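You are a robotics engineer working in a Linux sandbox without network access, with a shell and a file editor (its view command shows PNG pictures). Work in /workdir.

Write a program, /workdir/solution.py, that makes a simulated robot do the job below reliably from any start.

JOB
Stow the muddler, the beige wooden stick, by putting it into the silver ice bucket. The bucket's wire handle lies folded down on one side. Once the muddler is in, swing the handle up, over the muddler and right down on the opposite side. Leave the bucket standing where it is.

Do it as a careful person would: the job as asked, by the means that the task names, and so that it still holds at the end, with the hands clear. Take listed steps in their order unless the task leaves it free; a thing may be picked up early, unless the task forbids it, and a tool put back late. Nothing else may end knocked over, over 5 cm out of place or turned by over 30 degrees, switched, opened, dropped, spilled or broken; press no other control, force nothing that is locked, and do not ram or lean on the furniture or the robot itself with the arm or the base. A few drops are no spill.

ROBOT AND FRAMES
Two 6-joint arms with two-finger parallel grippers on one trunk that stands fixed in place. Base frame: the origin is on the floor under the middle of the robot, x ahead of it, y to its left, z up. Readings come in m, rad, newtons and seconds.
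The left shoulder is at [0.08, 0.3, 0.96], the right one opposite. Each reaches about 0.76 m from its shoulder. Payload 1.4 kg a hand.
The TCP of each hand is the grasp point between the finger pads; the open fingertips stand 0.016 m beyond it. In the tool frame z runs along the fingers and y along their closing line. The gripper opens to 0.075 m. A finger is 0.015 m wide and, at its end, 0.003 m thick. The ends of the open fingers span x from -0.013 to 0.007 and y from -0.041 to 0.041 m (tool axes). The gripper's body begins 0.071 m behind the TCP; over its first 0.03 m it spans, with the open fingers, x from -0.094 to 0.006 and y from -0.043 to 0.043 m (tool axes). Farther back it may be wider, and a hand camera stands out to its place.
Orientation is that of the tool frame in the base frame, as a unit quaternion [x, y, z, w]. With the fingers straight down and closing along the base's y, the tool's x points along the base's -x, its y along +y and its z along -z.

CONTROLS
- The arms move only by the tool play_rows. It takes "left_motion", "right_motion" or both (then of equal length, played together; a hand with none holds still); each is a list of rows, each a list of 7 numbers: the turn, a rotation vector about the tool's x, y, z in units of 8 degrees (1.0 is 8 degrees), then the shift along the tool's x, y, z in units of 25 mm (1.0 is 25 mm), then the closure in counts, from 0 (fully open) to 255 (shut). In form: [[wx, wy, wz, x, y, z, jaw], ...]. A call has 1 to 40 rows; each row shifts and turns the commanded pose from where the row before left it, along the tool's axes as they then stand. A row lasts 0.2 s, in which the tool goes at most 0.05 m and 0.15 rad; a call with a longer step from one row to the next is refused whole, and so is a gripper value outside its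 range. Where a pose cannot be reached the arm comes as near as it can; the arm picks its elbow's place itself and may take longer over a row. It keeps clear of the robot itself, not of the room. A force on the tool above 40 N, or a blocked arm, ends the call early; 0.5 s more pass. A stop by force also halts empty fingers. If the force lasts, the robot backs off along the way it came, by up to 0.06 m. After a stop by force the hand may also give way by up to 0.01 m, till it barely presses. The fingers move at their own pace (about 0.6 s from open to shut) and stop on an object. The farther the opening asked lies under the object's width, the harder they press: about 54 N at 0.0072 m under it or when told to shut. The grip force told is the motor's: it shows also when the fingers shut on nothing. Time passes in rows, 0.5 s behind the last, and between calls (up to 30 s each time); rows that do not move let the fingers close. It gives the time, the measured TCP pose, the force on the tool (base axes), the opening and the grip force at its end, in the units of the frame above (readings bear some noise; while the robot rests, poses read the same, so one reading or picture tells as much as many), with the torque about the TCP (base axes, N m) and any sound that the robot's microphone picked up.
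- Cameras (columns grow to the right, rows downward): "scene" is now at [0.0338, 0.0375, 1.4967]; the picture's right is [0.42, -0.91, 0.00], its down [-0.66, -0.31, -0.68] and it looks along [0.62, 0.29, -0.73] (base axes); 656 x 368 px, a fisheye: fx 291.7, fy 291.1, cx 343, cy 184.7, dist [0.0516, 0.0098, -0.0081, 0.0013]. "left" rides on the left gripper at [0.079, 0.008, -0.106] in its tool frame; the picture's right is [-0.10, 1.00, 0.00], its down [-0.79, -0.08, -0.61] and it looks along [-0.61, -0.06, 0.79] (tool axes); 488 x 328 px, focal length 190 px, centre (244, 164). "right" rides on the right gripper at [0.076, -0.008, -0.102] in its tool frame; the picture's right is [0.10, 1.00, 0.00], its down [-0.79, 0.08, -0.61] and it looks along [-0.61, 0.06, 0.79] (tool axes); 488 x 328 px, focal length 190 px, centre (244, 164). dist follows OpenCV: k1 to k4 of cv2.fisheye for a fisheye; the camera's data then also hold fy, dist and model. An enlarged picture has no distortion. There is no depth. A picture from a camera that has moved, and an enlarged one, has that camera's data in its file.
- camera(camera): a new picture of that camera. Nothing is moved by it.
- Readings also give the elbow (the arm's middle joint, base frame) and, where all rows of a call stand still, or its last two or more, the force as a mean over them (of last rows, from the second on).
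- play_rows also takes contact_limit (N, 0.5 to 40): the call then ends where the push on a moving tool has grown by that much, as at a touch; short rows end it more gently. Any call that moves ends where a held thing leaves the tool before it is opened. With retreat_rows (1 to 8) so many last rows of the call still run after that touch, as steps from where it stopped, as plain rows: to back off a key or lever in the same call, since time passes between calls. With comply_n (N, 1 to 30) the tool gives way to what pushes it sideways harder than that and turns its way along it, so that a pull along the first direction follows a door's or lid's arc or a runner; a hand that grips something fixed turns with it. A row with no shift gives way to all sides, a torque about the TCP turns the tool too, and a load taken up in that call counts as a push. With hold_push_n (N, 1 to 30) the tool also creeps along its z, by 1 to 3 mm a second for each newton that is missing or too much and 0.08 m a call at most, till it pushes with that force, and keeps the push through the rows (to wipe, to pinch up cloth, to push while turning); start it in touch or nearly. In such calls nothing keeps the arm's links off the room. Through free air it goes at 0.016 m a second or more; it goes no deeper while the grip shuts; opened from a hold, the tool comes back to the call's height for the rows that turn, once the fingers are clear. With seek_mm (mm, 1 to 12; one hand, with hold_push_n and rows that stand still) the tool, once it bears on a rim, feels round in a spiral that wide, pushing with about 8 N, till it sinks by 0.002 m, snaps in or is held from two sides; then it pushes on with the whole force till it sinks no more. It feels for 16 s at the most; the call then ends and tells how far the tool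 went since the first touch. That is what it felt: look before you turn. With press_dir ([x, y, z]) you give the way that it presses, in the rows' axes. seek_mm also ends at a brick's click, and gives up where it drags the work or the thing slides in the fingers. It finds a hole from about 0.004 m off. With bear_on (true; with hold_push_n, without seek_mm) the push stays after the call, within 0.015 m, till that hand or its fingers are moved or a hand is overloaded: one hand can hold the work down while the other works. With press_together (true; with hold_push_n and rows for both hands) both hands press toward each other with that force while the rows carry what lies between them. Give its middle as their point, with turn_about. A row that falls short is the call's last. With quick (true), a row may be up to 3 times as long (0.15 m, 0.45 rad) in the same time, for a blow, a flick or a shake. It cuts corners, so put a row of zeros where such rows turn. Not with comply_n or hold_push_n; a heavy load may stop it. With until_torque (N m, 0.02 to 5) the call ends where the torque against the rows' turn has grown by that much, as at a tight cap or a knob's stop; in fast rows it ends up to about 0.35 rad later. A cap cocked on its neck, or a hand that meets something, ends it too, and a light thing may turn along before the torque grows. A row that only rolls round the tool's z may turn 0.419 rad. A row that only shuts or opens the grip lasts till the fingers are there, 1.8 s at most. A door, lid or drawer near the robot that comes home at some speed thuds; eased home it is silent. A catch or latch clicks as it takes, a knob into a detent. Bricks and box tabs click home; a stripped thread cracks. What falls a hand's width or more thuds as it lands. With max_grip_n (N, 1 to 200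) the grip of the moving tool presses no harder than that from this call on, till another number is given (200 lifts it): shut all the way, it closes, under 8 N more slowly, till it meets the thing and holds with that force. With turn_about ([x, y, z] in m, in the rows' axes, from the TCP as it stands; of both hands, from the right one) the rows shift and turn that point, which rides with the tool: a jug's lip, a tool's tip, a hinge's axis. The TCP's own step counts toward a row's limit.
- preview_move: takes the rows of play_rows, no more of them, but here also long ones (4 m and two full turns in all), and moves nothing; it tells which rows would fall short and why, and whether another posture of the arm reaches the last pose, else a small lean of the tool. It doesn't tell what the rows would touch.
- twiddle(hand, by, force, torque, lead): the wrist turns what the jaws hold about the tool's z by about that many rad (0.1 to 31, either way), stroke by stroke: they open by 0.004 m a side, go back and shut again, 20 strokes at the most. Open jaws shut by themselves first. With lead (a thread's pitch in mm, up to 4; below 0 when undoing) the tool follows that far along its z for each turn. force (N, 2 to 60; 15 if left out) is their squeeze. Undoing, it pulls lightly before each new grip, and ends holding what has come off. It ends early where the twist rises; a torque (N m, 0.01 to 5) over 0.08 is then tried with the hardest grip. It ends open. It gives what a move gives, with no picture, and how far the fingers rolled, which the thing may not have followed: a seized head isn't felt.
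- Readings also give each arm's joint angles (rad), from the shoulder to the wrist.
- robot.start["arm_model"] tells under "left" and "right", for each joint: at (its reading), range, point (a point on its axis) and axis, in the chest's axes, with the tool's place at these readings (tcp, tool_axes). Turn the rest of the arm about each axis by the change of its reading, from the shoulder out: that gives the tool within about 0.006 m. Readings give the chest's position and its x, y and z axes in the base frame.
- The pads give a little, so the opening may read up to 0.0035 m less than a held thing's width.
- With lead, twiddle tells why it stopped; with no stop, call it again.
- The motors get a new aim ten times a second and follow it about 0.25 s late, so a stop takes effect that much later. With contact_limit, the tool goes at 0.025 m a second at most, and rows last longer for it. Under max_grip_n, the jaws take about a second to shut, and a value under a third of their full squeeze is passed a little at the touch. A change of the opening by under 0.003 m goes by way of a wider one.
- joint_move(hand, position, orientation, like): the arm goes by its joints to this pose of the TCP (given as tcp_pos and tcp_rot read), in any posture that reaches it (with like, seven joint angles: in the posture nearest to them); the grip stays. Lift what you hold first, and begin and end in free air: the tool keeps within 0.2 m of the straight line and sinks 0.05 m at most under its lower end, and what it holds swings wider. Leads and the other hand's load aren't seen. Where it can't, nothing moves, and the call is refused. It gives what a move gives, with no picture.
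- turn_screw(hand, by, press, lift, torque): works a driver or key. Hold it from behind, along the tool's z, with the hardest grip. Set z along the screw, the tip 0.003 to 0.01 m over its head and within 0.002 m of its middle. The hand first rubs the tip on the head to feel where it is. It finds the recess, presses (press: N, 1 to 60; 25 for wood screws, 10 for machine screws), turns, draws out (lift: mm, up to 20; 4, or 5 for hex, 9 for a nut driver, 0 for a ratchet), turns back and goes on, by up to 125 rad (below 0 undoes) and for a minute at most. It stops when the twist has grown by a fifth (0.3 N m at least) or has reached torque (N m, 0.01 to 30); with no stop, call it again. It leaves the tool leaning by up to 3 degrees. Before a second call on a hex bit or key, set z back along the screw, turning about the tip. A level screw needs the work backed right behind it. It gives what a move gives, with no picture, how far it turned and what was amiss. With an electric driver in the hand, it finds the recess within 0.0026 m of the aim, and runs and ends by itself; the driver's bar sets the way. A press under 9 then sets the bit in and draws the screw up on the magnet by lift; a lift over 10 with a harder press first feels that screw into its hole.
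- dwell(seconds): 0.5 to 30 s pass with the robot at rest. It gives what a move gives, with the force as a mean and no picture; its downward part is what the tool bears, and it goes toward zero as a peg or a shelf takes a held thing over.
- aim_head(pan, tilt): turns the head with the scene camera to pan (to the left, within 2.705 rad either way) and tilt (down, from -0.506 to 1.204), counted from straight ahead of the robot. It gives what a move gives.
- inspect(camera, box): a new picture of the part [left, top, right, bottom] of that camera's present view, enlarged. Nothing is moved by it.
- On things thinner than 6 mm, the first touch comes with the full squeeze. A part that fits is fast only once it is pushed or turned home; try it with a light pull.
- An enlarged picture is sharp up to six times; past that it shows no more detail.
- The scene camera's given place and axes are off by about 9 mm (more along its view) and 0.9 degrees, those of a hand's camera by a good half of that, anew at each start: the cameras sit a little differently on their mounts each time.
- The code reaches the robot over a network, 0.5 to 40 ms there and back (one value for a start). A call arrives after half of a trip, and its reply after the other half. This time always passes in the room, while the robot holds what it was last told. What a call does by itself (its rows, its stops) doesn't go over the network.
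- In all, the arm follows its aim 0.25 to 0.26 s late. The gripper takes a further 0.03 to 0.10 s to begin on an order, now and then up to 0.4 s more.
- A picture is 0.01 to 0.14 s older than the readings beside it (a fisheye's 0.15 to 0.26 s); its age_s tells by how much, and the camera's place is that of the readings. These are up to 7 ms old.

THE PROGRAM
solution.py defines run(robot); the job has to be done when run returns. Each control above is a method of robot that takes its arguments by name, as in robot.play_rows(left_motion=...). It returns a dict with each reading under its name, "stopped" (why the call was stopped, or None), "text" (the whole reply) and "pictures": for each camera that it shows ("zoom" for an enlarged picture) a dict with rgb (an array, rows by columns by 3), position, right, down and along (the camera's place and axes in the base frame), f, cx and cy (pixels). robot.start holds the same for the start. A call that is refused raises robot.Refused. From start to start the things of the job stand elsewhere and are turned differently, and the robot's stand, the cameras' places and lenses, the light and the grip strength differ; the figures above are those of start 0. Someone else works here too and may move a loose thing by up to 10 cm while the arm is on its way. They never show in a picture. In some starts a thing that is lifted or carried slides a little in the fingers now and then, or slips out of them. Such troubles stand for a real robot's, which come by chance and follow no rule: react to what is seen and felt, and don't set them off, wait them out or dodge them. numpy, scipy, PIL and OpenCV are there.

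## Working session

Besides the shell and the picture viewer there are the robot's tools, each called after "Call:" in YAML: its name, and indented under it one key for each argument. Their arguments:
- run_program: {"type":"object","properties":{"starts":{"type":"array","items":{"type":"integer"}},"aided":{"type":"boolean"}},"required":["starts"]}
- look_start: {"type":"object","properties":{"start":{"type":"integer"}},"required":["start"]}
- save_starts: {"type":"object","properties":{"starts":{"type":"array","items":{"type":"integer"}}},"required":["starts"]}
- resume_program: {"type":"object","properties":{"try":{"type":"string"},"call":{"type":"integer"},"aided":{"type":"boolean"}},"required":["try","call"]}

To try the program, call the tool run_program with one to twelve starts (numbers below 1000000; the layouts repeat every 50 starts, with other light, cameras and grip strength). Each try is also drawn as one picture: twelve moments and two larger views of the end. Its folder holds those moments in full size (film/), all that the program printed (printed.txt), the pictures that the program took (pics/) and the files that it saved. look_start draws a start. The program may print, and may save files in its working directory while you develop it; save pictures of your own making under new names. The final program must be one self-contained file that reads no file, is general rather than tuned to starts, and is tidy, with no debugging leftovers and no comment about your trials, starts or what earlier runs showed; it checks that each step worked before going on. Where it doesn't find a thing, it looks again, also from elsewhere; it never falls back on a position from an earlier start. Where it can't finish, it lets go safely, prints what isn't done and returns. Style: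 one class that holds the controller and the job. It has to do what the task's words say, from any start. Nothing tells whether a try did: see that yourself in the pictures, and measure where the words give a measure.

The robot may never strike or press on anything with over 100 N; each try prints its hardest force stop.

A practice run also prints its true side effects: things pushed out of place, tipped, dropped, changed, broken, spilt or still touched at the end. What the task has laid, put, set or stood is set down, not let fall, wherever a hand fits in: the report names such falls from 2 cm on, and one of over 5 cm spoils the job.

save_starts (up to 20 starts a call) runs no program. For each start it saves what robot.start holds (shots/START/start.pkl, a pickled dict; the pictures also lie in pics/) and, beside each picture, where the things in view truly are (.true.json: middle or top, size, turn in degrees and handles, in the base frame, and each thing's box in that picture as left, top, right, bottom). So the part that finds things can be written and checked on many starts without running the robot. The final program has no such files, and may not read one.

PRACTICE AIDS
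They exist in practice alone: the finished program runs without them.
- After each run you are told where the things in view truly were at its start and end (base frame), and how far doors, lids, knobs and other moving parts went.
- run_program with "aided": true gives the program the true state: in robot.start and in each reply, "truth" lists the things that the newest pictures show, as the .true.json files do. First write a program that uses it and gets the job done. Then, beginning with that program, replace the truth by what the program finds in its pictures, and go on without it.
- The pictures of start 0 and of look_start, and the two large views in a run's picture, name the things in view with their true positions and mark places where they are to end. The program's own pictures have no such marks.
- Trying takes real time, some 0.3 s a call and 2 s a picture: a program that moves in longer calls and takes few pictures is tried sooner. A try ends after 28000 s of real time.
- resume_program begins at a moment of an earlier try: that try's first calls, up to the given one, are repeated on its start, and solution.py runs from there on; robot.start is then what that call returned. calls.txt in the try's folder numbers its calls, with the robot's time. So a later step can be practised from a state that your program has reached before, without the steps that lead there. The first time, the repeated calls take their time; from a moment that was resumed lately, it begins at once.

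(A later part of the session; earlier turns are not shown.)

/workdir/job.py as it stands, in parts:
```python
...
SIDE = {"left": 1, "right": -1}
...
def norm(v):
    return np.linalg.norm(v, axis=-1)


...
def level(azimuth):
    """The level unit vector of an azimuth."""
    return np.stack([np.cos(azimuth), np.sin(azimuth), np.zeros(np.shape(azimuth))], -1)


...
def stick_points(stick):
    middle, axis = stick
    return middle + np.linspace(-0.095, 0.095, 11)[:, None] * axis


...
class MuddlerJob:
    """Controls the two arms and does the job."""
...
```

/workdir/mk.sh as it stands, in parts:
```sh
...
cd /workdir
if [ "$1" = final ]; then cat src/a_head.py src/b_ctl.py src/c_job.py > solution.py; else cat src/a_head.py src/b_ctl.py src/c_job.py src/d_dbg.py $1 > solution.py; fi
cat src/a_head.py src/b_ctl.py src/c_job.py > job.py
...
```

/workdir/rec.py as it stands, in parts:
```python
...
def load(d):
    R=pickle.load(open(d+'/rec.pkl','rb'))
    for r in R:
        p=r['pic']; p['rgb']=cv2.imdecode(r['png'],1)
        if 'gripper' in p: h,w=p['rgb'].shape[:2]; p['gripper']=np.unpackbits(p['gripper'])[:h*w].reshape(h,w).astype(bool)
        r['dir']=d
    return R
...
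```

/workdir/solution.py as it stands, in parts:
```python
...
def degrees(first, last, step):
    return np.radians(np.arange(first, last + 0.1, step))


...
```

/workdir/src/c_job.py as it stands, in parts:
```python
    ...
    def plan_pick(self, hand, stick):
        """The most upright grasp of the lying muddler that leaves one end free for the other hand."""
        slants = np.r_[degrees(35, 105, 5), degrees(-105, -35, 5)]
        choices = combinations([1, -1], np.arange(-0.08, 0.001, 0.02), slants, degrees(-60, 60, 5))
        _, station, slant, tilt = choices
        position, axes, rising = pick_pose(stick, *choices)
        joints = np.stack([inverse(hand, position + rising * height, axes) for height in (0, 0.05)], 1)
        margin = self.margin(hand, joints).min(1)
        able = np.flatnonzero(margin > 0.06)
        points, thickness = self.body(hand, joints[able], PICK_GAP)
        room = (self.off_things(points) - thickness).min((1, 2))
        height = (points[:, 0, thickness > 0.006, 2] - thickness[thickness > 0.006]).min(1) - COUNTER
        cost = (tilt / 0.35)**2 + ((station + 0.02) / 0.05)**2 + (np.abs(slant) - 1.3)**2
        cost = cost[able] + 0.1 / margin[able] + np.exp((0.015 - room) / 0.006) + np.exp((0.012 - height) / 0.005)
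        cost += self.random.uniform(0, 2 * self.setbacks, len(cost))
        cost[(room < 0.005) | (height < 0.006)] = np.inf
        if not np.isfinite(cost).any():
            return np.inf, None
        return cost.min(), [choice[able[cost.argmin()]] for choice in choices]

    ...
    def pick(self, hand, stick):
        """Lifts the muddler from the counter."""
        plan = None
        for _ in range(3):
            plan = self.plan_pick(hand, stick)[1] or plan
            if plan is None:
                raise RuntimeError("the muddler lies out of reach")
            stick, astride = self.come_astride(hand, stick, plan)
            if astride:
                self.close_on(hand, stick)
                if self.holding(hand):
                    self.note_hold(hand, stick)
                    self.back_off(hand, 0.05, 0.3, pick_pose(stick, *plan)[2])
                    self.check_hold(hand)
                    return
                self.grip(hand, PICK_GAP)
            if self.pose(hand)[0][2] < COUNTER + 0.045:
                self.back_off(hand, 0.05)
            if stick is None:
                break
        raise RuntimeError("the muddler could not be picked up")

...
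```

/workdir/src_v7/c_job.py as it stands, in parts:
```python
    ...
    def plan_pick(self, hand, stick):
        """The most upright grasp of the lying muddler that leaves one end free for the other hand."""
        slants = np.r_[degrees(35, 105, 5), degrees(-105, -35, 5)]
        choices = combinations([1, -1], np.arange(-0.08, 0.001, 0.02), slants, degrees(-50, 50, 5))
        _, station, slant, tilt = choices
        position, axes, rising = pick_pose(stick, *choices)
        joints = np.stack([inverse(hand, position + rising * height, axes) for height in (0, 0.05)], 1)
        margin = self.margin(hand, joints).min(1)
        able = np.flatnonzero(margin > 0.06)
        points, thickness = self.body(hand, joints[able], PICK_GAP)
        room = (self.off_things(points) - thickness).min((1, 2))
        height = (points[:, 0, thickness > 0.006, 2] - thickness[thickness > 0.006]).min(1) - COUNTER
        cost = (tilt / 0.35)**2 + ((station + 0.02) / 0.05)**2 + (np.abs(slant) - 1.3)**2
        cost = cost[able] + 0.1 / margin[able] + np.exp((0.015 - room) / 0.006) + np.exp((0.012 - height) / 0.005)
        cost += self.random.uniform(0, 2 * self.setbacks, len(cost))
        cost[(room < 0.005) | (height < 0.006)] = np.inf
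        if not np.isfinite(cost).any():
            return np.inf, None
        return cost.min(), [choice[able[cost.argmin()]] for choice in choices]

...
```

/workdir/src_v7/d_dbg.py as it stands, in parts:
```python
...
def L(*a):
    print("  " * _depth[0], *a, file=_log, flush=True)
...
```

```bash
cd /workdir; sed -n 28,90p runs/060_start331/log.txt | cut -c1-200
```

```text
 > stow () call 28 t 188.3
   - find_muddler #31 ([ 0.794  -0.2128  0.833 ], [ 0.1571  0.9876 -0.    ]) ('true', ([0.803, -0.217, 0.834], -100.0, 36), [0.56, 0.79]) 0.7s
   - plan_pick #31 (inf, None)  0.0s
   - plan_pick #31 (13.1894, (1, -0.0800, -1.3963, -0.9599))  0.0s
   > pick (right, ([ 0.794  -0.2128  0.833 ], [ 0.1571  0.9876 -0.    ])) call 31 t 189.3
     - plan_pick #31 (13.1894, (1, -0.0800, -1.3963, -0.9599))  0.0s
     - grip #32 None ('right', (0.048,), 0.0478, 0.1, 'F', [3.8, -1.3, 1.3]) 0.0s
     . follow right #33 [ 0.716 -0.281  0.88 ] err [-2.6 -1.8  1. ] F [-0.3, -0.2, 3.1] gap 0.0478
     - sight_lying #34 ([ 0.8243 -0.1973  0.8319], [0.1297 0.9916 0.    ]) ('true', ([0.803, -0.217, 0.834], -100.0, 36), [1.0, 0.73]) 0.6s
     - plan_pick #34 (inf, None)  0.0s
     - grip #35 None ('right', (0.048,), 0.0478, 0.0, 'F', [1.1, -0.4, 2.0]) 0.0s
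     - plan_pick #35 (inf, None)  0.0s
     - grip #36 None ('right', (0.048,), 0.0478, 0.1, 'F', [0.5, 0.7, 1.6]) 0.0s
   EXC stow RuntimeError('the muddler could not be picked up') 991
 > draw_back () call 36 t 202.6
   . follow left #37 [0.44 0.43 1.  ] err [-1.3 -2.3  0.9] F [6.8, 3.8, 2.3] gap 0.0749
   . follow right #38 [ 0.44 -0.43  1.  ] err [-4.8  0.6 -2.7] F [-1.4, 0.2, -1.3] gap 0.0478
 < draw_back #38   2.2s
 > stow () call 38 t 212.7
   - find_muddler #41 ([ 0.7939 -0.2129  0.833 ], [ 0.1599  0.9871 -0.    ]) ('true', ([0.803, -0.217, 0.834], -100.0, 36), [0.56, 0.78]) 0.8s
   - plan_pick #41 (inf, None)  0.0s
   - plan_pick #41 (13.0319, (1, -0.0800, -1.3963, -0.9599))  0.0s
   > pick (right, ([ 0.7939 -0.2129  0.833 ], [ 0.1599  0.9871 -0.    ])) call 41 t 213.7
     - plan_pick #41 (13.5432, (1, -0.0800, -1.3090, -0.9599))  0.0s
     - grip #42 None ('right', (0.048,), 0.0478, 0.1, 'F', [0.7, 0.6, -1.7]) 0.0s
     . follow right #43 [ 0.715 -0.281  0.88 ] err [-2.  -1.4 -1.7] F [0.0, -0.4, 2.1] gap 0.0478
     - sight_lying #44 ([ 0.824  -0.2     0.8322], [0.137  0.9906 0.    ]) ('true', ([0.803, -0.217, 0.834], -100.0, 36), [1.0, 0.66]) 0.6s
     - plan_pick #44 (inf, None)  0.0s
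     - grip #45 None ('right', (0.048,), 0.0478, 0.0, 'F', [-0.4, 0.2, 2.8]) 0.0s
     . follow right #46 [ 0.747 -0.27   0.879] err [-3.  -0.1 -3.3] F [-8.4, 0.6, 1.3] gap 0.0478
     - sight_lying #47 ([ 0.8225 -0.2013  0.8336], [0.1439 0.9896 0.    ]) ('true', ([0.803, -0.217, 0.834], -100.0, 36), [0.98, 0.66]) 0.5s
     . follow right #48 [ 0.763 -0.273  0.868] err [-2.6  0.8 -4.8] F [-14.0, -1.5, 1.5] gap 0.0478
     - sight_lying #49 None ('true', ([0.803, -0.217, 0.834], -100.0, 36), [0.49, 0.4]) 0.7s
     . follow right #50 [ 0.719 -0.28   0.891] err [-1.1  0.8 -7.7] F [5.6, 0.7, -1.1] gap 0.0478
   EXC stow RuntimeError('the muddler could not be picked up') 991
 > draw_back () call 50 t 239.3
   . follow left #51 [0.44 0.43 1.  ] err [-1.8 -3.1  1.1] F [3.4, 0.5, -0.3] gap 0.0749
   . follow right #52 [ 0.44 -0.43  1.  ] err [0.1 0.8 1.3] F [4.2, -0.7, 1.7] gap 0.0478
 < draw_back #52   2.3s
 > stow () call 52 t 249.3
   - find_muddler #55 ([ 0.7939 -0.2128  0.833 ], [ 0.1552  0.9879 -0.    ]) ('true', ([0.803, -0.217, 0.834], -100.0, 36), [0.57, 0.75]) 0.9s
   - plan_pick #55 (inf, None)  0.0s
   - plan_pick #55 (13.8108, (1, -0.0800, -1.3963, -0.9599))  0.0s
   > pick (right, ([ 0.7939 -0.2128  0.833 ], [ 0.1552  0.9879 -0.    ])) call 55 t 250.3
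     - plan_pick #55 (13.5004, (1, -0.0800, -1.3963, -0.9599))  0.0s
     - grip #56 None ('right', (0.048,), 0.0478, 0.0, 'F', [4.6, -1.6, 1.2]) 0.0s
     . follow right #57 [ 0.716 -0.281  0.88 ] err [-1.8 -1.6 -0.7] F [-1.6, -0.9, 1.6] gap 0.0478
     - sight_lying #58 ([ 0.8243 -0.2005  0.832 ], [0.1359 0.9907 0.    ]) ('true', ([0.803, -0.217, 0.834], -100.0, 36), [1.0, 0.72]) 0.7s
     - plan_pick #58 (inf, None)  0.0s
     - grip #59 None ('right', (0.048,), 0.0478, 0.0, 'F', [-1.5, -0.1, 0.5]) 0.0s
     - plan_pick #59 (inf, None)  0.0s
     - grip #60 None ('right', (0.048,), 0.0478, 0.1, 'F', [-1.4, -0.9, 1.6]) 0.0s
   EXC stow RuntimeError('the muddler could not be picked up') 991
 > draw_back () call 60 t 264.0
   . follow left #61 [0.44 0.43 1.  ] err [-2.2 -3.4  1.1] F [2.4, 1.3, 0.3] gap 0.0749
   . follow right #62 [ 0.44 -0.43  1.  ] err [-3.9  0.5 -2. ] F [6.1, -1.4, 1.5] gap 0.0478
 < draw_back #62   2.4s
 > stow () call 62 t 274.0
   - find_muddler #65 ([ 0.7935 -0.2128  0.833 ], [ 0.1548  0.988  -0.    ]) ('true', ([0.803, -0.217, 0.834], -100.0, 36), [0.56, 0.78]) 0.7s
   - plan_pick #65 (inf, None)  0.0s
   - plan_pick #65 (13.8979, (1, -0.0800, 1.7453, -0.9599))  0.0s
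   > pick (right, ([ 0.7935 -0.2128  0.833 ], [ 0.1548  0.988  -0.    ])) call 65 t 275.0
     - plan_pick #65 (14.0720, (1, -0.0800, 1.8326, -0.9599))  0.0s
```

```bash
cd /workdir; python3 - <<'E'
s=open('src/c_job.py').read()
s=s.replace('''        plan = None
        for _ in range(3):
            plan = self.plan_pick(hand, stick)[1] or plan
''','''        for _ in range(3):
            plan = self.plan_pick(hand, stick)[1]
''').replace('slants, degrees(-60, 60, 5))','slants, degrees(-50, 50, 5))')
open('src/c_job.py','w').write(s)
E
./mk.sh final; diff solution.py final_v7.py; awk 'length>120' solution.py | wc -l; grep -n -E "open\(|truth|pickle|print\(" solution.py; cp solution.py final_v8.py; rm -rf src_v8; cp -r src src_v8
```

```text
1266,1272c1266,1268
<                 if self.room(hand, self.joints(hand)) < (0.025 if self.held else 0.005):
<                     self.back_off(hand, 0.045)
<                 try:
<                     self.park(hand)
<                 except RuntimeError:
<                     self.back_off(hand, 0.03)
<                     self.park(hand)
---
>                 if self.room(hand, self.joints(hand)) < 0.005:
>                     self.back_off(hand, 0.04)
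>                 self.park(hand)
0
1352:            print("Done: the muddler is in the bucket and the handle lies on the other side.")
1354:            print(f"Not done: {'; '.join(undone)} ({trouble}).")
```

Call:
run_program:
  starts: [351,355,358,362,366,370,373,377,384,388,391,396]

```text
start 351: the program ran to its end; ended at 277 s after 98 calls; force stops 0; side effects: none; picture: runs/061_start351/film.png
truly, at the start (base frame, m): muddler middle [0.594, -0.121, 0.834], turned -5.0 degrees; ice bucket middle [0.605, 0.106, 0.915], turned -87.0 degrees; ice bucket handle middle [0.541, 0.104, 0.987], turned to 93.0 degrees (shut 93.0, open -93.0); jigger middle [0.78, -0.285, 0.864], turned -90.0 degrees; garnish dish middle [0.795, 0.28, 0.835], turned -88.0 degrees; top tool unit drawer middle [0.73, -0.172, 0.692], slid to 0.0 (shut 0.0, open 0.475); tumbler middle [0.795, -0.4, 0.866], turned -90.0 degrees; bar spoon middle [0.755, -0.072, 0.824], turned -88.0 degrees; shot glass middle [0.785, 0.48, 0.85], turned -90.0 degrees
truly, at the end (base frame, m): muddler middle [0.606, 0.109, 0.901], turned 175.0 degrees; ice bucket middle [0.609, 0.106, 0.915], turned -89.0 degrees; ice bucket handle middle [0.673, 0.109, 0.987], turned to -93.0 degrees (shut 93.0, open -93.0); shot glass middle [0.785, 0.48, 0.85], turned -90.0 degrees; cocktail cherry middle [0.779, 0.316, 0.833], turned -40.0 degrees; shot glass middle [0.785, 0.56, 0.85], turned -90.0 degrees; tumbler middle [0.795, -0.4, 0.866], turned -90.0 degrees; cocktail cherry middle [0.811, 0.35, 0.833], turned -90.0 degrees; garnish dish middle [0.795, 0.28, 0.835], turned -88.0 degrees; jigger middle [0.78, -0.285, 0.864], turned -90.0 degrees; tumbler middle [0.807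, -0.52, 0.866], turned -90.0 degrees; cocktail cherry middle [0.811, 0.282, 0.833], turned 10.0 degrees; tumbler middle [0.795, -0.64, 0.866], turned -90.0 degrees
truly, parts that move: ice bucket handle turns from 93 (shut) to -93 (open) degrees: 93 at the start, -93 to 93 on the way, -93 at the end; top tool unit drawer slides from 0 (shut) to 475 (open) mm: 0 at the start, 0 to 0 on the way, 0 at the end; second tool unit drawer slides from 0 (shut) to 475 (open) mm: 0 at the start, 0 to 0 on the way, 0 at the end; third tool unit drawer slides from 0 (shut) to 475 (open) mm: 0 at the start, 0 to 0 on the way, 0 at the end
Done: the muddler is in the bucket and the handle lies on the other side.

start 355: the program ran to its end; ended at 321 s after 118 calls; force stops 0; side effects: none; picture: runs/061_start355/film.png
truly, at the start (base frame, m): muddler middle [0.569, -0.284, 0.834], turned -140.0 degrees; ice bucket middle [0.572, 0.001, 0.915], turned -87.0 degrees; ice bucket handle middle [0.508, -0.001, 0.987], turned to 93.0 degrees (shut 93.0, open -93.0); jigger middle [0.78, -0.335, 0.864], turned -90.0 degrees; top tool unit drawer middle [0.73, -0.222, 0.692], slid to 0.0 (shut 0.0, open 0.475); garnish dish middle [0.795, 0.23, 0.835], turned -88.0 degrees; shot glass middle [0.785, 0.43, 0.85], turned -90.0 degrees; tumbler middle [0.795, -0.45, 0.866], turned -90.0 degrees; bar spoon middle [0.787, -0.09, 0.824], turned -88.0 degrees; shot glass middle [0.785, 0.51, 0.85], turned -90.0 degrees
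truly, at the end (base frame, m): muddler middle [0.578, 0.008, 0.904], turned -62.0 degrees; ice bucket middle [0.577, 0.002, 0.915], turned -89.0 degrees; ice bucket handle middle [0.64, 0.004, 0.987], turned to -93.0 degrees (shut 93.0, open -93.0); shot glass middle [0.785, 0.43, 0.85], turned -90.0 degrees; shot glass middle [0.785, 0.51, 0.85], turned -90.0 degrees; tumbler middle [0.795, -0.45, 0.866], turned -90.0 degrees; jigger middle [0.78, -0.335, 0.864], turned -90.0 degrees; tumbler middle [0.807, -0.57, 0.866], turned -90.0 degrees; garnish dish middle [0.795, 0.23, 0.835], turned -88.0 degrees; cocktail cherry middle [0.779, 0.198, 0.833], turned 60.0 degrees
truly, parts that move: ice bucket handle turns from 93 (shut) to -93 (open) degrees: 93 at the start, -93 to 93 on the way, -93 at the end; top tool unit drawer slides from 0 (shut) to 475 (open) mm: 0 at the start, 0 to 0 on the way, 0 at the end; second tool unit drawer slides from 0 (shut) to 475 (open) mm: 0 at the start, 0 to 0 on the way, 0 at the end; third tool unit drawer slides from 0 (shut) to 475 (open) mm: 0 at the start, 0 to 0 on the way, 0 at the end
Done: the muddler is in the bucket and the handle lies on the other side.

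start 358: the program ran to its end; ended at 296 s after 100 calls; force stops 0; side effects: none; picture: runs/061_start358/film.png
truly, at the start (base frame, m): muddler middle [0.581, -0.199, 0.834], turned -68.0 degrees; ice bucket middle [0.606, 0.161, 0.915], turned -80.0 degrees; ice bucket handle middle [0.543, 0.151, 0.987], turned to 93.0 degrees (shut 93.0, open -93.0); jigger middle [0.83, -0.235, 0.864], turned -90.0 degrees
truly, at the end (base frame, m): muddler middle [0.609, 0.159, 0.903], turned -168.0 degrees; ice bucket middle [0.61, 0.162, 0.915], turned -80.0 degrees; ice bucket handle middle [0.672, 0.174, 0.987], turned to -93.0 degrees (shut 93.0, open -93.0); cocktail cherry middle [0.829, 0.366, 0.833], turned -40.0 degrees; shot glass middle [0.835, 0.53, 0.85], turned -90.0 degrees; tumbler middle [0.845, -0.35, 0.866], turned -90.0 degrees; garnish dish middle [0.845, 0.33, 0.835], turned -88.0 degrees
truly, parts that move: ice bucket handle turns from 93 (shut) to -93 (open) degrees: 93 at the start, -93 to 93 on the way, -93 at the end; top tool unit drawer slides from 0 (shut) to 475 (open) mm: 0 at the start, 0 to 0 on the way, 0 at the end; second tool unit drawer slides from 0 (shut) to 475 (open) mm: 0 at the start, 0 to 0 on the way, 0 at the end; soda button slides from 0 (shut) to 4 (open) mm: -0 at the start, -0 to -0 on the way, -0 at the end
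Done: the muddler is in the bucket and the handle lies on the other side.

start 362: the program ran to its end; ended at 286 s after 100 calls; force stops 0; side effects: none; picture: runs/061_start362/film.png
truly, at the start (base frame, m): muddler middle [0.602, -0.274, 0.834], turned 1.0 degrees; ice bucket middle [0.613, 0.081, 0.915], turned -100.0 degrees; ice bucket handle middle [0.55, 0.093, 0.987], turned to 93.0 degrees (shut 93.0, open -93.0); jigger middle [0.78, -0.285, 0.864], turned -90.0 degrees; garnish dish middle [0.795, 0.28, 0.835], turned -88.0 degrees; bar spoon middle [0.755, -0.096, 0.824], turned -88.0 degrees; top tool unit drawer middle [0.73, -0.172, 0.692], slid to 0.0 (shut 0.0, open 0.475); tumbler middle [0.795, -0.4, 0.866], turned -90.0 degrees; cocktail cherry middle [0.811, 0.282, 0.833], turned 10.0 degrees; cocktail cherry middle [0.811, 0.35, 0.833], turned -90.0 degrees; shot glass middle [0.785, 0.48, 0.85], turned -90.0 degrees
truly, at the end (base frame, m): muddler middle [0.616, 0.079, 0.902], turned 169.0 degrees; ice bucket middle [0.619, 0.08, 0.915], turned -100.0 degrees; ice bucket handle middle [0.682, 0.07, 0.987], turned to -93.0 degrees (shut 93.0, open -93.0); shot glass middle [0.785, 0.48, 0.85], turned -90.0 degrees; tumbler middle [0.795, -0.4, 0.866], turned -90.0 degrees; jigger middle [0.78, -0.285, 0.864], turned -90.0 degrees; cocktail cherry middle [0.779, 0.316, 0.833], turned -40.0 degrees; shot glass middle [0.785, 0.56, 0.85], turned -90.0 degrees; tumbler middle [0.807, -0.52, 0.866], turned -90.0 degrees; cocktail cherry middle [0.779, 0.248, 0.833], turned 60.0 degrees; garnish dish middle [0.795, 0.28, 0.835], turned -88.0 degrees; cocktail cherry middle [0.811, 0.282, 0.833], turned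 10.0 degrees; tumbler middle [0.795, -0.64, 0.866], turned -90.0 degrees
truly, parts that move: ice bucket handle turns from 93 (shut) to -93 (open) degrees: 93 at the start, -93 to 93 on the way, -93 at the end; top tool unit drawer slides from 0 (shut) to 475 (open) mm: 0 at the start, 0 to 0 on the way, 0 at the end; second tool unit drawer slides from 0 (shut) to 475 (open) mm: 0 at the start, 0 to 0 on the way, 0 at the end
Done: the muddler is in the bucket and the handle lies on the other side.

start 366: the program ran to its end; ended at 297 s after 101 calls; force stops 0; side effects: none; picture: runs/061_start366/film.png
truly, at the start (base frame, m): muddler middle [0.565, -0.074, 0.834], turned -157.0 degrees; ice bucket middle [0.591, 0.211, 0.915], turned -72.0 degrees; ice bucket handle middle [0.53, 0.192, 0.987], turned to 93.0 degrees (shut 93.0, open -93.0); jigger middle [0.78, -0.235, 0.864], turned -90.0 degrees; garnish dish middle [0.795, 0.33, 0.835], turned -88.0 degrees; tumbler middle [0.795, -0.35, 0.866], turned -90.0 degrees; cocktail cherry middle [0.811, 0.332, 0.833], turned 10.0 degrees; top tool unit drawer middle [0.73, -0.122, 0.692], slid to 0.0 (shut 0.0, open 0.475); tumbler middle [0.807, -0.47, 0.866], turned -90.0 degrees
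truly, at the end (base frame, m): ice bucket middle [0.606, 0.218, 0.915], turned -62.0 degrees; ice bucket handle middle [0.661, 0.249, 0.987], turned to -93.0 degrees (shut 93.0, open -93.0); shot glass middle [0.785, 0.53, 0.85], turned -90.0 degrees; garnish dish middle [0.795, 0.33, 0.835], turned -88.0 degrees; tumbler middle [0.795, -0.35, 0.866], turned -90.0 degrees; tumbler middle [0.807, -0.47, 0.866], turned -90.0 degrees; shot glass middle [0.785, 0.61, 0.85], turned -90.0 degrees; tumbler middle [0.795, -0.59, 0.866], turned -90.0 degrees; jigger middle [0.78, -0.235, 0.864], turned -90.0 degrees
truly, parts that move: ice bucket handle turns from 93 (shut) to -93 (open) degrees: 93 at the start, -93 to 93 on the way, -93 at the end; top tool unit drawer slides from 0 (shut) to 475 (open) mm: 0 at the start, 0 to 0 on the way, 0 at the end; second tool unit drawer slides from 0 (shut) to 475 (open) mm: 0 at the start, 0 to 0 on the way, 0 at the end
Done: the muddler is in the bucket and the handle lies on the other side.

start 370: the program ran to its end; ended at 286 s after 102 calls; force stops 0; side effects: none; picture: runs/061_start370/film.png
truly, at the start (base frame, m): muddler middle [0.695, -0.165, 0.834], turned -65.0 degrees; ice bucket middle [0.602, 0.144, 0.915], turned -85.0 degrees; ice bucket handle middle [0.538, 0.139, 0.987], turned to 93.0 degrees (shut 93.0, open -93.0); jigger middle [0.83, -0.235, 0.864], turned -90.0 degrees
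truly, at the end (base frame, m): muddler middle [0.602, 0.146, 0.902], turned -176.0 degrees; ice bucket middle [0.605, 0.144, 0.915], turned -85.0 degrees; ice bucket handle middle [0.668, 0.151, 0.987], turned to -93.0 degrees (shut 93.0, open -93.0); cocktail cherry middle [0.829, 0.366, 0.833], turned -40.0 degrees; shot glass middle [0.835, 0.53, 0.85], turned -90.0 degrees; garnish dish middle [0.845, 0.33, 0.835], turned -88.0 degrees; cocktail cherry middle [0.861, 0.4, 0.833], turned -90.0 degrees; cocktail cherry middle [0.861, 0.332, 0.833], turned 10.0 degrees; tumbler middle [0.845, -0.35, 0.866], turned -90.0 degrees
truly, parts that move: ice bucket handle turns from 93 (shut) to -93 (open) degrees: 93 at the start, -93 to 93 on the way, -93 at the end; top tool unit drawer slides from 0 (shut) to 475 (open) mm: 0 at the start, 0 to 0 on the way, 0 at the end; second tool unit drawer slides from 0 (shut) to 475 (open) mm: 0 at the start, 0 to 0 on the way, 0 at the end; third tool unit drawer slides from 0 (shut) to 475 (open) mm: 0 at the start, 0 to 0 on the way, 0 at the end
Done: the muddler is in the bucket and the handle lies on the other side.

start 373: the program ran to its end; ended at 277 s after 99 calls; force stops 0; side effects: none; picture: runs/061_start373/film.png
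truly, at the start (base frame, m): muddler middle [0.608, -0.225, 0.834], turned 65.0 degrees; ice bucket middle [0.616, 0.048, 0.915], turned -109.0 degrees; ice bucket handle middle [0.556, 0.069, 0.987], turned to 93.0 degrees (shut 93.0, open -93.0); cocktail cherry middle [0.829, 0.366, 0.833], turned -40.0 degrees; jigger middle [0.83, -0.235, 0.864], turned -90.0 degrees
truly, at the end (base frame, m): muddler middle [0.618, 0.047, 0.902], turned 161.0 degrees; ice bucket middle [0.621, 0.047, 0.915], turned -110.0 degrees; ice bucket handle middle [0.681, 0.026, 0.987], turned to -93.0 degrees (shut 93.0, open -93.0); shot glass middle [0.835, 0.53, 0.85], turned -90.0 degrees; cocktail cherry middle [0.829, 0.298, 0.833], turned 60.0 degrees; garnish dish middle [0.845, 0.33, 0.835], turned -88.0 degrees; tumbler middle [0.845, -0.35, 0.866], turned -90.0 degrees; tumbler middle [0.857, -0.47, 0.866], turned -90.0 degrees
truly, parts that move: ice bucket handle turns from 93 (shut) to -93 (open) degrees: 93 at the start, -93 to 93 on the way, -93 at the end; top tool unit drawer slides from 0 (shut) to 475 (open) mm: 0 at the start, 0 to 0 on the way, 0 at the end; second tool unit drawer slides from 0 (shut) to 475 (open) mm: 0 at the start, 0 to 0 on the way, 0 at the end
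Done: the muddler is in the bucket and the handle lies on the other side.

start 377: the program ran to its end; ended at 269 s after 97 calls; force stops 0; side effects: none; picture: runs/061_start377/film.png
truly, at the start (base frame, m): muddler middle [0.605, -0.303, 0.834], turned 82.0 degrees; ice bucket middle [0.622, 0.015, 0.915], turned -60.0 degrees; ice bucket handle middle [0.566, -0.016, 0.987], turned to 93.0 degrees (shut 93.0, open -93.0); jigger middle [0.83, -0.285, 0.864], turned -90.0 degrees; top tool unit drawer middle [0.78, -0.172, 0.692], slid to 0.0 (shut 0.0, open 0.475)
truly, at the end (base frame, m): muddler middle [0.623, 0.017, 0.902], turned 156.0 degrees; ice bucket middle [0.627, 0.019, 0.915], turned -58.0 degrees; ice bucket handle middle [0.68, 0.054, 0.987], turned to -93.0 degrees (shut 93.0, open -93.0); shot glass middle [0.835, 0.48, 0.85], turned -90.0 degrees; tumbler middle [0.845, -0.4, 0.866], turned -90.0 degrees; ice cube middle [0.605, 0.057, 0.836], turned 129.0 degrees; cocktail cherry middle [0.829, 0.316, 0.833], turned -40.0 degrees; jigger middle [0.83, -0.285, 0.864], turned -90.0 degrees; shot glass middle [0.835, 0.56, 0.85], turned -90.0 degrees
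truly, parts that move: ice bucket handle turns from 93 (shut) to -93 (open) degrees: 93 at the start, -93 to 93 on the way, -93 at the end; top tool unit drawer slides from 0 (shut) to 475 (open) mm: 0 at the start, 0 to 0 on the way, 0 at the end; second tool unit drawer slides from 0 (shut) to 475 (open) mm: 0 at the start, 0 to 0 on the way, 0 at the end
Done: the muddler is in the bucket and the handle lies on the other side.

start 384: the program ran to its end; ended at 299 s after 104 calls; force stops 0; side effects: none; picture: runs/061_start384/film.png
truly, at the start (base frame, m): muddler middle [0.674, -0.011, 0.834], turned -21.0 degrees; ice bucket middle [0.64, 0.205, 0.915], turned -78.0 degrees; ice bucket handle middle [0.577, 0.193, 0.987], turned to 93.0 degrees (shut 93.0, open -93.0); jigger middle [0.83, -0.235, 0.864], turned -90.0 degrees; tumbler middle [0.845, -0.35, 0.866], turned -90.0 degrees
truly, at the end (base frame, m): ice bucket middle [0.643, 0.206, 0.915], turned -78.0 degrees; ice bucket handle middle [0.705, 0.22, 0.987], turned to -93.0 degrees (shut 93.0, open -93.0); tumbler middle [0.845, -0.35, 0.866], turned -90.0 degrees; tumbler middle [0.857, -0.47, 0.866], turned -90.0 degrees; shot glass middle [0.835, 0.53, 0.85], turned -90.0 degrees
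truly, parts that move: ice bucket handle turns from 93 (shut) to -93 (open) degrees: 93 at the start, -93 to 93 on the way, -93 at the end; top tool unit drawer slides from 0 (shut) to 475 (open) mm: 0 at the start, 0 to 0 on the way, 0 at the end; second tool unit drawer slides from 0 (shut) to 475 (open) mm: 0 at the start, 0 to 0 on the way, 0 at the end
Done: the muddler is in the bucket and the handle lies on the other side.

start 388: the program ran to its end; ended at 285 s after 102 calls; force stops 0; side effects: none; picture: runs/061_start388/film.png
truly, at the start (base frame, m): muddler middle [0.598, -0.166, 0.834], turned -61.0 degrees; ice bucket middle [0.596, 0.124, 0.915], turned -89.0 degrees; ice bucket handle middle [0.532, 0.124, 0.987], turned to 93.0 degrees (shut 93.0, open -93.0); jigger middle [0.78, -0.285, 0.864], turned -90.0 degrees; garnish dish middle [0.795, 0.28, 0.835], turned -88.0 degrees; top tool unit drawer middle [0.73, -0.172, 0.692], slid to 0.0 (shut 0.0, open 0.475); tumbler middle [0.795, -0.4, 0.866], turned -90.0 degrees; bar spoon middle [0.755, -0.072, 0.824], turned -88.0 degrees; shot glass middle [0.785, 0.48, 0.85], turned -90.0 degrees
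truly, at the end (base frame, m): muddler middle [0.596, 0.123, 0.902], turned 179.0 degrees; ice bucket middle [0.598, 0.125, 0.915], turned -90.0 degrees; ice bucket handle middle [0.662, 0.126, 0.987], turned to -93.0 degrees (shut 93.0, open -93.0); shot glass middle [0.785, 0.48, 0.85], turned -90.0 degrees; tumbler middle [0.795, -0.4, 0.866], turned -90.0 degrees; cocktail cherry middle [0.779, 0.316, 0.833], turned -40.0 degrees; jigger middle [0.78, -0.285, 0.864], turned -90.0 degrees; shot glass middle [0.785, 0.56, 0.85], turned -90.0 degrees; tumbler middle [0.807, -0.52, 0.866], turned -90.0 degrees; cocktail cherry middle [0.811, 0.35, 0.833], turned -90.0 degrees; garnish dish middle [0.795, 0.28, 0.835], turned -88.0 degrees; cocktail cherry middle [0.811, 0.282, 0.833], turned 10.0 degrees; tumbler middle [0.795, -0.64, 0.866], turned -90.0 degrees
truly, parts that move: ice bucket handle turns from 93 (shut) to -93 (open) degrees: 93 at the start, -93 to 93 on the way, -93 at the end; top tool unit drawer slides from 0 (shut) to 475 (open) mm: 0 at the start, 0 to 0 on the way, 0 at the end; second tool unit drawer slides from 0 (shut) to 475 (open) mm: 0 at the start, 0 to 0 on the way, 0 at the end; third tool unit drawer slides from 0 (shut) to 475 (open) mm: 0 at the start, 0 to 0 on the way, 0 at the end
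Done: the muddler is in the bucket and the handle lies on the other side.

start 391: the program ran to its end; ended at 153 s after 99 calls; force stops 0; side effects: none; picture: runs/061_start391/film.png
truly, at the start (base frame, m): muddler middle [0.692, -0.154, 0.834], turned -166.0 degrees; ice bucket middle [0.617, 0.168, 0.915], turned -96.0 degrees; ice bucket handle middle [0.554, 0.176, 0.987], turned to 93.0 degrees (shut 93.0, open -93.0); jigger middle [0.78, -0.235, 0.864], turned -90.0 degrees; tumbler middle [0.795, -0.35, 0.866], turned -90.0 degrees; garnish dish middle [0.795, 0.33, 0.835], turned -88.0 degrees; top tool unit drawer middle [0.73, -0.122, 0.692], slid to 0.0 (shut 0.0, open 0.475); tumbler middle [0.807, -0.47, 0.866], turned -90.0 degrees
truly, at the end (base frame, m): muddler middle [0.787, -0.133, 0.834], turned -166.0 degrees; ice bucket middle [0.617, 0.168, 0.915], turned -96.0 degrees; ice bucket handle middle [0.554, 0.176, 0.987], turned to 93.0 degrees (shut 93.0, open -93.0); tumbler middle [0.795, -0.35, 0.866], turned -90.0 degrees; shot glass middle [0.785, 0.53, 0.85], turned -90.0 degrees; tumbler middle [0.807, -0.47, 0.866], turned -90.0 degrees; garnish dish middle [0.795, 0.33, 0.835], turned -88.0 degrees; tumbler middle [0.795, -0.59, 0.866], turned -90.0 degrees; jigger middle [0.78, -0.235, 0.864], turned -90.0 degrees; shot glass middle [0.785, 0.61, 0.85], turned -90.0 degrees
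truly, parts that move: ice bucket handle turns from 93 (shut) to -93 (open) degrees: 93 at the start, 93 to 93 on the way, 93 at the end; top tool unit drawer slides from 0 (shut) to 475 (open) mm: 0 at the start, 0 to 0 on the way, 0 at the end; second tool unit drawer slides from 0 (shut) to 475 (open) mm: 0 at the start, 0 to 0 on the way, 0 at the end
Not done: the muddler is not in the bucket; the handle is not swung over (the muddler lies out of reach).

start 396: the program ran to its end; ended at 300 s after 104 calls; force stops 0; side effects: none; picture: runs/061_start396/film.png
truly, at the start (base frame, m): muddler middle [0.604, -0.241, 0.834], turned -45.0 degrees; ice bucket middle [0.613, 0.025, 0.915], turned -99.0 degrees; ice bucket handle middle [0.55, 0.036, 0.987], turned to 93.0 degrees (shut 93.0, open -93.0); top tool unit drawer middle [0.78, -0.222, 0.692], slid to 0.0 (shut 0.0, open 0.475); jigger middle [0.83, -0.335, 0.864], turned -90.0 degrees
truly, at the end (base frame, m): muddler middle [0.615, 0.02, 0.902], turned 172.0 degrees; ice bucket middle [0.619, 0.024, 0.915], turned -99.0 degrees; ice bucket handle middle [0.682, 0.015, 0.987], turned to -93.0 degrees (shut 93.0, open -93.0); shot glass middle [0.835, 0.43, 0.85], turned -90.0 degrees; jigger middle [0.83, -0.335, 0.864], turned -90.0 degrees; tumbler middle [0.845, -0.45, 0.866], turned -90.0 degrees; shot glass middle [0.835, 0.51, 0.85], turned -90.0 degrees
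truly, parts that move: ice bucket handle turns from 93 (shut) to -93 (open) degrees: 93 at the start, -93 to 93 on the way, -93 at the end; top tool unit drawer slides from 0 (shut) to 475 (open) mm: 0 at the start, 0 to 0 on the way, 0 at the end; second tool unit drawer slides from 0 (shut) to 475 (open) mm: 0 at the start, 0 to 0 on the way, 0 at the end; third tool unit drawer slides from 0 (shut) to 475 (open) mm: 0 at the start, 0 to 0 on the way, 0 at the end
Done: the muddler is in the bucket and the handle lies on the other side.
```

```bash
cd /workdir; ls runs/061_start391/pics | grep png | tr '\n' ' '; cat > reach4.py <<'E'
from job import *
import job,pickle,sys
class R: 
    start=pickle.load(open('shots/0/start.pkl','rb')); Refused=ValueError
j=MuddlerJob(R); j.state[-2:]=0.617,0.168
for edge in (0.47,0.48,0.49,0.5,0.52,9):
    j.edge=edge
    for x in (0.78,0.787,0.80):
        st=(np.array([x,-0.133,0.833]),level(np.radians(-166)))
        print(edge,x,[ (round(c,1),p and np.round(p,2)) for c,p in (j.plan_pick(h,st) for h in SIDE)])
E
python3 -W ignore reach4.py
```

```text
000_left.png 000_right.png 000_scene.png 002_left.png 003_zoom.png 006_right.png 007_zoom.png 009_scene.png 010_zoom.png 012_left.png 015_left.png 020_left.png 026_right.png 030_right.png 033_right.png 037_scene.png 038_zoom.png 042_right.png 047_scene.png 048_zoom.png 052_scene.png 053_zoom.png 057_scene.png 058_zoom.png 062_scene.png 063_zoom.png 067_scene.png 068_zoom.png 072_scene.png 073_zoom.png 077_scene.png 078_zoom.png 082_scene.png 083_zoom.png 087_scene.png 088_zoom.png 092_scene.png 093_zoom.png 097_scene.png 098_zoom.png 102_scene.png 103_zoom.png 107_scene.png 108_zoom.png 0.47 0.78 [(inf, None), (inf, None)]
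0.47 0.787 [(inf, None), (inf, None)]
0.47 0.8 [(inf, None), (inf, None)]
0.48 0.78 [(inf, None), (inf, None)]
0.48 0.787 [(inf, None), (inf, None)]
0.48 0.8 [(inf, None), (inf, None)]
0.49 0.78 [(inf, None), (inf, None)]
0.49 0.787 [(inf, None), (inf, None)]
0.49 0.8 [(inf, None), (inf, None)]
0.5 0.78 [(inf, None), (inf, None)]
0.5 0.787 [(inf, None), (inf, None)]
0.5 0.8 [(inf, None), (inf, None)]
0.52 0.78 [(inf, None), (inf, None)]
0.52 0.787 [(inf, None), (inf, None)]
0.52 0.8 [(inf, None), (inf, None)]
9 0.78 [(inf, None), (inf, None)]
9 0.787 [(inf, None), (inf, None)]
9 0.8 [(inf, None), (inf, None)]
```

View /workdir/runs/061_start391/film.png

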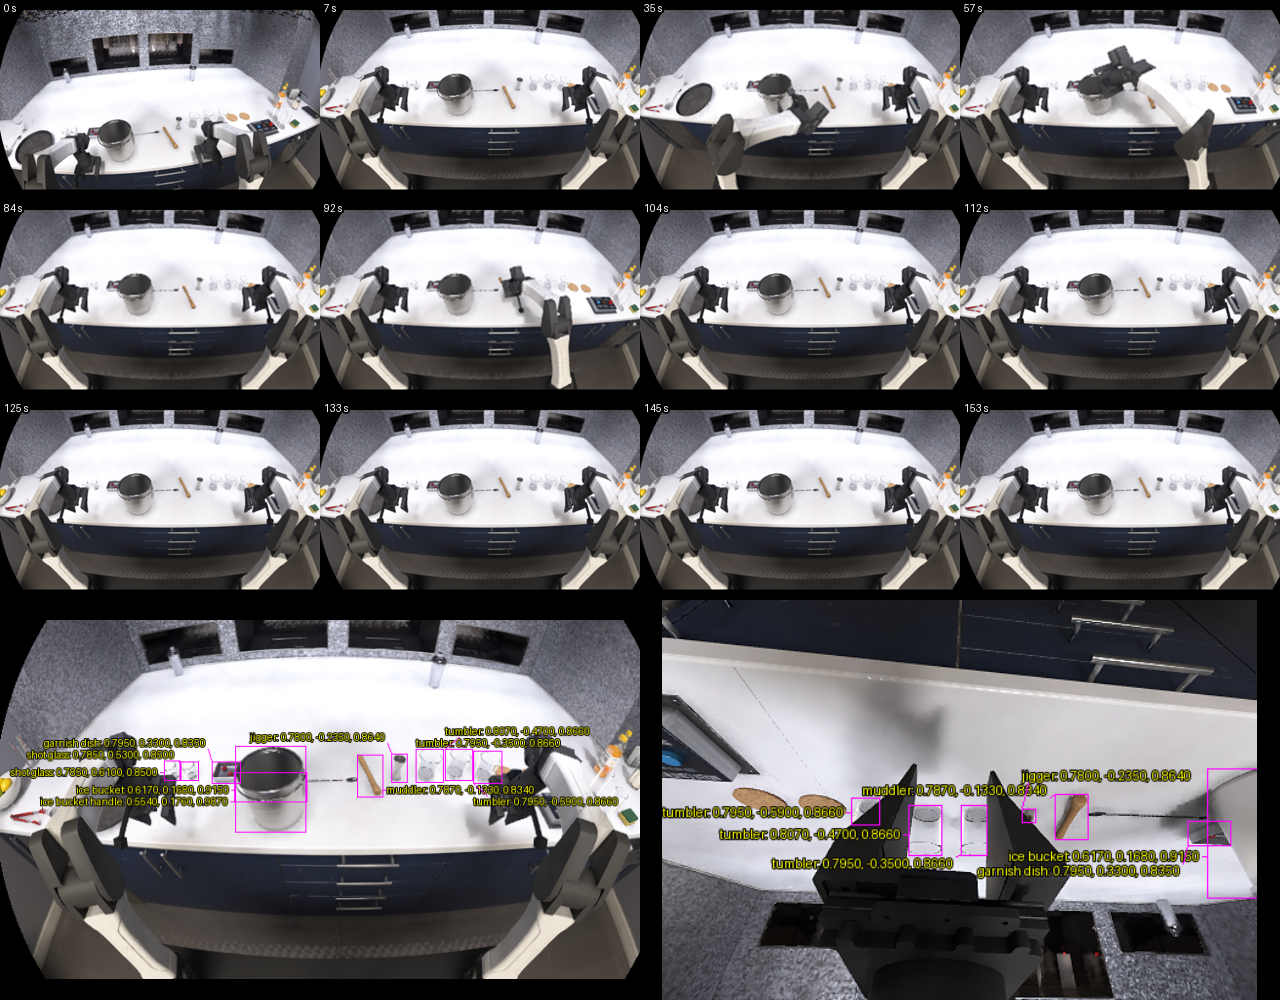

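```bash
cd /workdir; ls shots | tr '\n' ' '; echo; ls shots/0 shots/0/pics; python3 - <<'E'
import json,glob
t=json.load(open(glob.glob('/workdir/shots/0/pics/*scene*.true.json')[0]))
print(str(t)[:900])
E
ls runs | grep -E "start4[0-9]$" | tr '\n' ' '; cat moved.py | head -20
```

```text
0 1 10 11 12 13 14 15 16 17 18 19 2 20 21 22 23 24 25 26 27 28 29 3 30 31 32 33 34 35 36 37 38 39 4 5 6 7 8 9 
shots/0:
pics
start.pkl

shots/0/pics:
000_left.json
000_left.png
000_left.true.json
000_right.json
000_right.png
000_right.true.json
000_scene.json
000_scene.png
000_scene.true.json
{'time_s': 0.0, 'things': [{'name': 'muddler', 'centre': [0.555, -0.191, 0.834], 'size': [0.205, 0.028, 0.028], 'yaw': 97.0, 'tilt': 0, 'foot_top_z': [0.82, 0.848], 'handles': [[0.56, -0.232, 0.832]], 'box': [463, 231, 531, 265]}, {'name': 'ice bucket', 'centre': [0.579, 0.13, 0.915], 'size': [0.19, 0.187, 0.19], 'yaw': -50.0, 'tilt': 0, 'foot_top_z': [0.82, 1.01], 'box': [365, 137, 442, 230]}, {'name': 'ice bucket handle', 'centre': [0.53, 0.09, 0.987], 'handles': [[0.502, 0.065, 0.985]], 'moves': 'turns', 'axis': [0.65, -0.76, 0.0], 'pivot': [0.579, 0.13, 0.99], 'now': 93.0, 'shut_open': [93.0, -93.0], 'box': [365, 168, 444, 199]}, {'name': 'jigger', 'centre': [0.78, -0.285, 0.864], 'size': [0.044, 0.042, 0.088], 'yaw': -90.0, 'tilt': 0, 'foot_top_z': [0.82, 0.908], 'box': [524, 181, 547, 209]}, {'name': 'top tool unit drawer', 'centre': [0.73, -0.172, 0.692], 'handles': [[0.484, -0.17
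041_start40 041_start41 041_start42 041_start43 041_start44 041_start45 041_start46 041_start47 041_start48 041_start49 042_start41 042_start42 042_start47 043_start42 043_start47 046_start42 046_start47 049_start47 import glob,re,numpy as np
M=[];n=0;I={}
for d in sorted(glob.glob('runs/*_start*/log.txt')):
    T=open(d).read(); part=re.split(r"\(0, 5\)|\(0,\)",T)[0]
    P=[tuple(map(float,m)) for m in re.findall(r"'true', \(\[([-\d.]+), ([-\d.]+), 0.83\d\], ([-\d.]+)",part)]
    if not P: continue
    n+=1; I[int(d.split('start')[1].split('/')[0])%50]=P[0]
    if np.hypot(P[0][0]-P[-1][0],P[0][1]-P[-1][1])>0.03: M.append((*P[0][:2],*P[-1]))
M=np.array(M); print(n,'runs',len(M),'moved'); 
print(M[np.argsort(-M[:,2])[:8]]); D=M[:,2:4]-M[:,:2]
print('dist',np.percentile(np.hypot(*D.T),[0,25,50,75,100]).round(3),'azimuth',np.histogram(np.degrees(np.arctan2(D[:,1],D[:,0])),bins=range(-180,181,45))[0])
print('initial x',np.sort([v[0] for v in I.values()])[-12:],len(I))
```

```bash
cd /workdir; python3 moved.py; cat > mc.py <<'E'
# how often a moved muddler has no pick plan
from job import *
import job,pickle,sys,json,glob
class R: 
    start=pickle.load(open('shots/0/start.pkl','rb')); Refused=ValueError
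j=MuddlerJob(R); L=[]
for s in range(40):
    T={t['name']:t for f in glob.glob(f'shots/{s}/pics/*.true.json') for t in json.load(open(f))['things']}
    L.append((T['muddler']['centre'],T['muddler']['yaw'],T['ice bucket']['centre'],T['jigger']['centre'][0]-0.30))
L+= [([0.692,-0.154,0],-166,[0.617,0.168,0],0.48)]
rng=np.random.default_rng(1); n=0; bad=[]; costs=[]; skews=[]
for c,yaw,b,edge in L:
    j.state[-2:]=b[:2]; j.edge=edge
    for k in range(30):
        p=np.r_[c[:2],0.833]+rng.uniform(0.05,0.1)*level(rng.uniform(0,7))
        st=(p,level(np.radians(yaw+rng.uniform(-15,15))))
        P=stick_points(st)
        if P[:,0].min()<edge or norm((P-j.bucket)[:,:2]).min()<0.1: continue
        n+=1
        cost,plan=j.plan_pick('right',st)
        if plan is None: cost,plan=j.plan_pick('left',st)
        if plan is None: bad.append((*p[:2].round(3),round(np.degrees(np.arctan2(st[1][1],st[1][0]))%180),round(edge,2),round(norm((P-j.bucket)[:,:2]).min(),3)))
        else:
            costs.append(cost)
            if len(plan)>4: skews.append(round(np.degrees(plan[4])))
print(n,len(bad),np.percentile(costs,[50,90,99]).round(1),np.unique(skews,return_counts=True))
for b in bad[:40]: print(*b)
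E
python3 -W ignore mc.py
```

```text
118 runs 30 moved
[[ 7.32e-01 -1.73e-01  8.03e-01 -2.17e-01 -1.00e+02]
 [ 6.69e-01 -1.95e-01  7.61e-01 -1.77e-01  7.40e+01]
 [ 6.79e-01 -2.41e-01  7.39e-01 -2.27e-01 -1.77e+02]
 [ 6.93e-01 -2.04e-01  7.38e-01 -1.41e-01  9.50e+01]
 [ 6.79e-01 -2.41e-01  7.25e-01 -2.91e-01 -1.78e+02]
 [ 6.68e-01 -2.30e-01  7.10e-01 -1.85e-01 -1.16e+02]
 [ 6.68e-01 -1.71e-01  7.03e-01 -9.90e-02 -1.26e+02]
 [ 5.81e-01 -1.99e-01  6.70e-01 -2.35e-01 -6.90e+01]]
dist [0.05  0.062 0.076 0.084 0.097] azimuth [1 4 8 2 4 6 3 2]
initial x [0.668 0.668 0.669 0.674 0.676 0.679 0.688 0.689 0.692 0.693 0.695 0.803] 43Traceback (most recent call last):
  File "/workdir/mc.py", line 9, in <module>
    L.append((T['muddler']['centre'],T['muddler']['yaw'],T['ice bucket']['centre'],T['jigger']['centre'][0]-0.30))
                                                                                   ~^^^^^^^^^^
KeyError: 'jigger'
```

```bash
cd /workdir; python3 - <<'E'
s=open('mc.py').read()
s=s.replace("T['jigger']['centre'][0]-0.30))","(T['jigger']['centre'][0]-0.30 if 'jigger' in T else 0.53)))")
open('mc.py','w').write(s)
E
python3 -W ignore mc.py
```

```text
992 2 [0.8 3.7 7.7] (array([], dtype=float64), array([], dtype=int64))
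0.808 -0.231 82 0.53 0.281
0.823 -0.164 65 0.53 0.268
```

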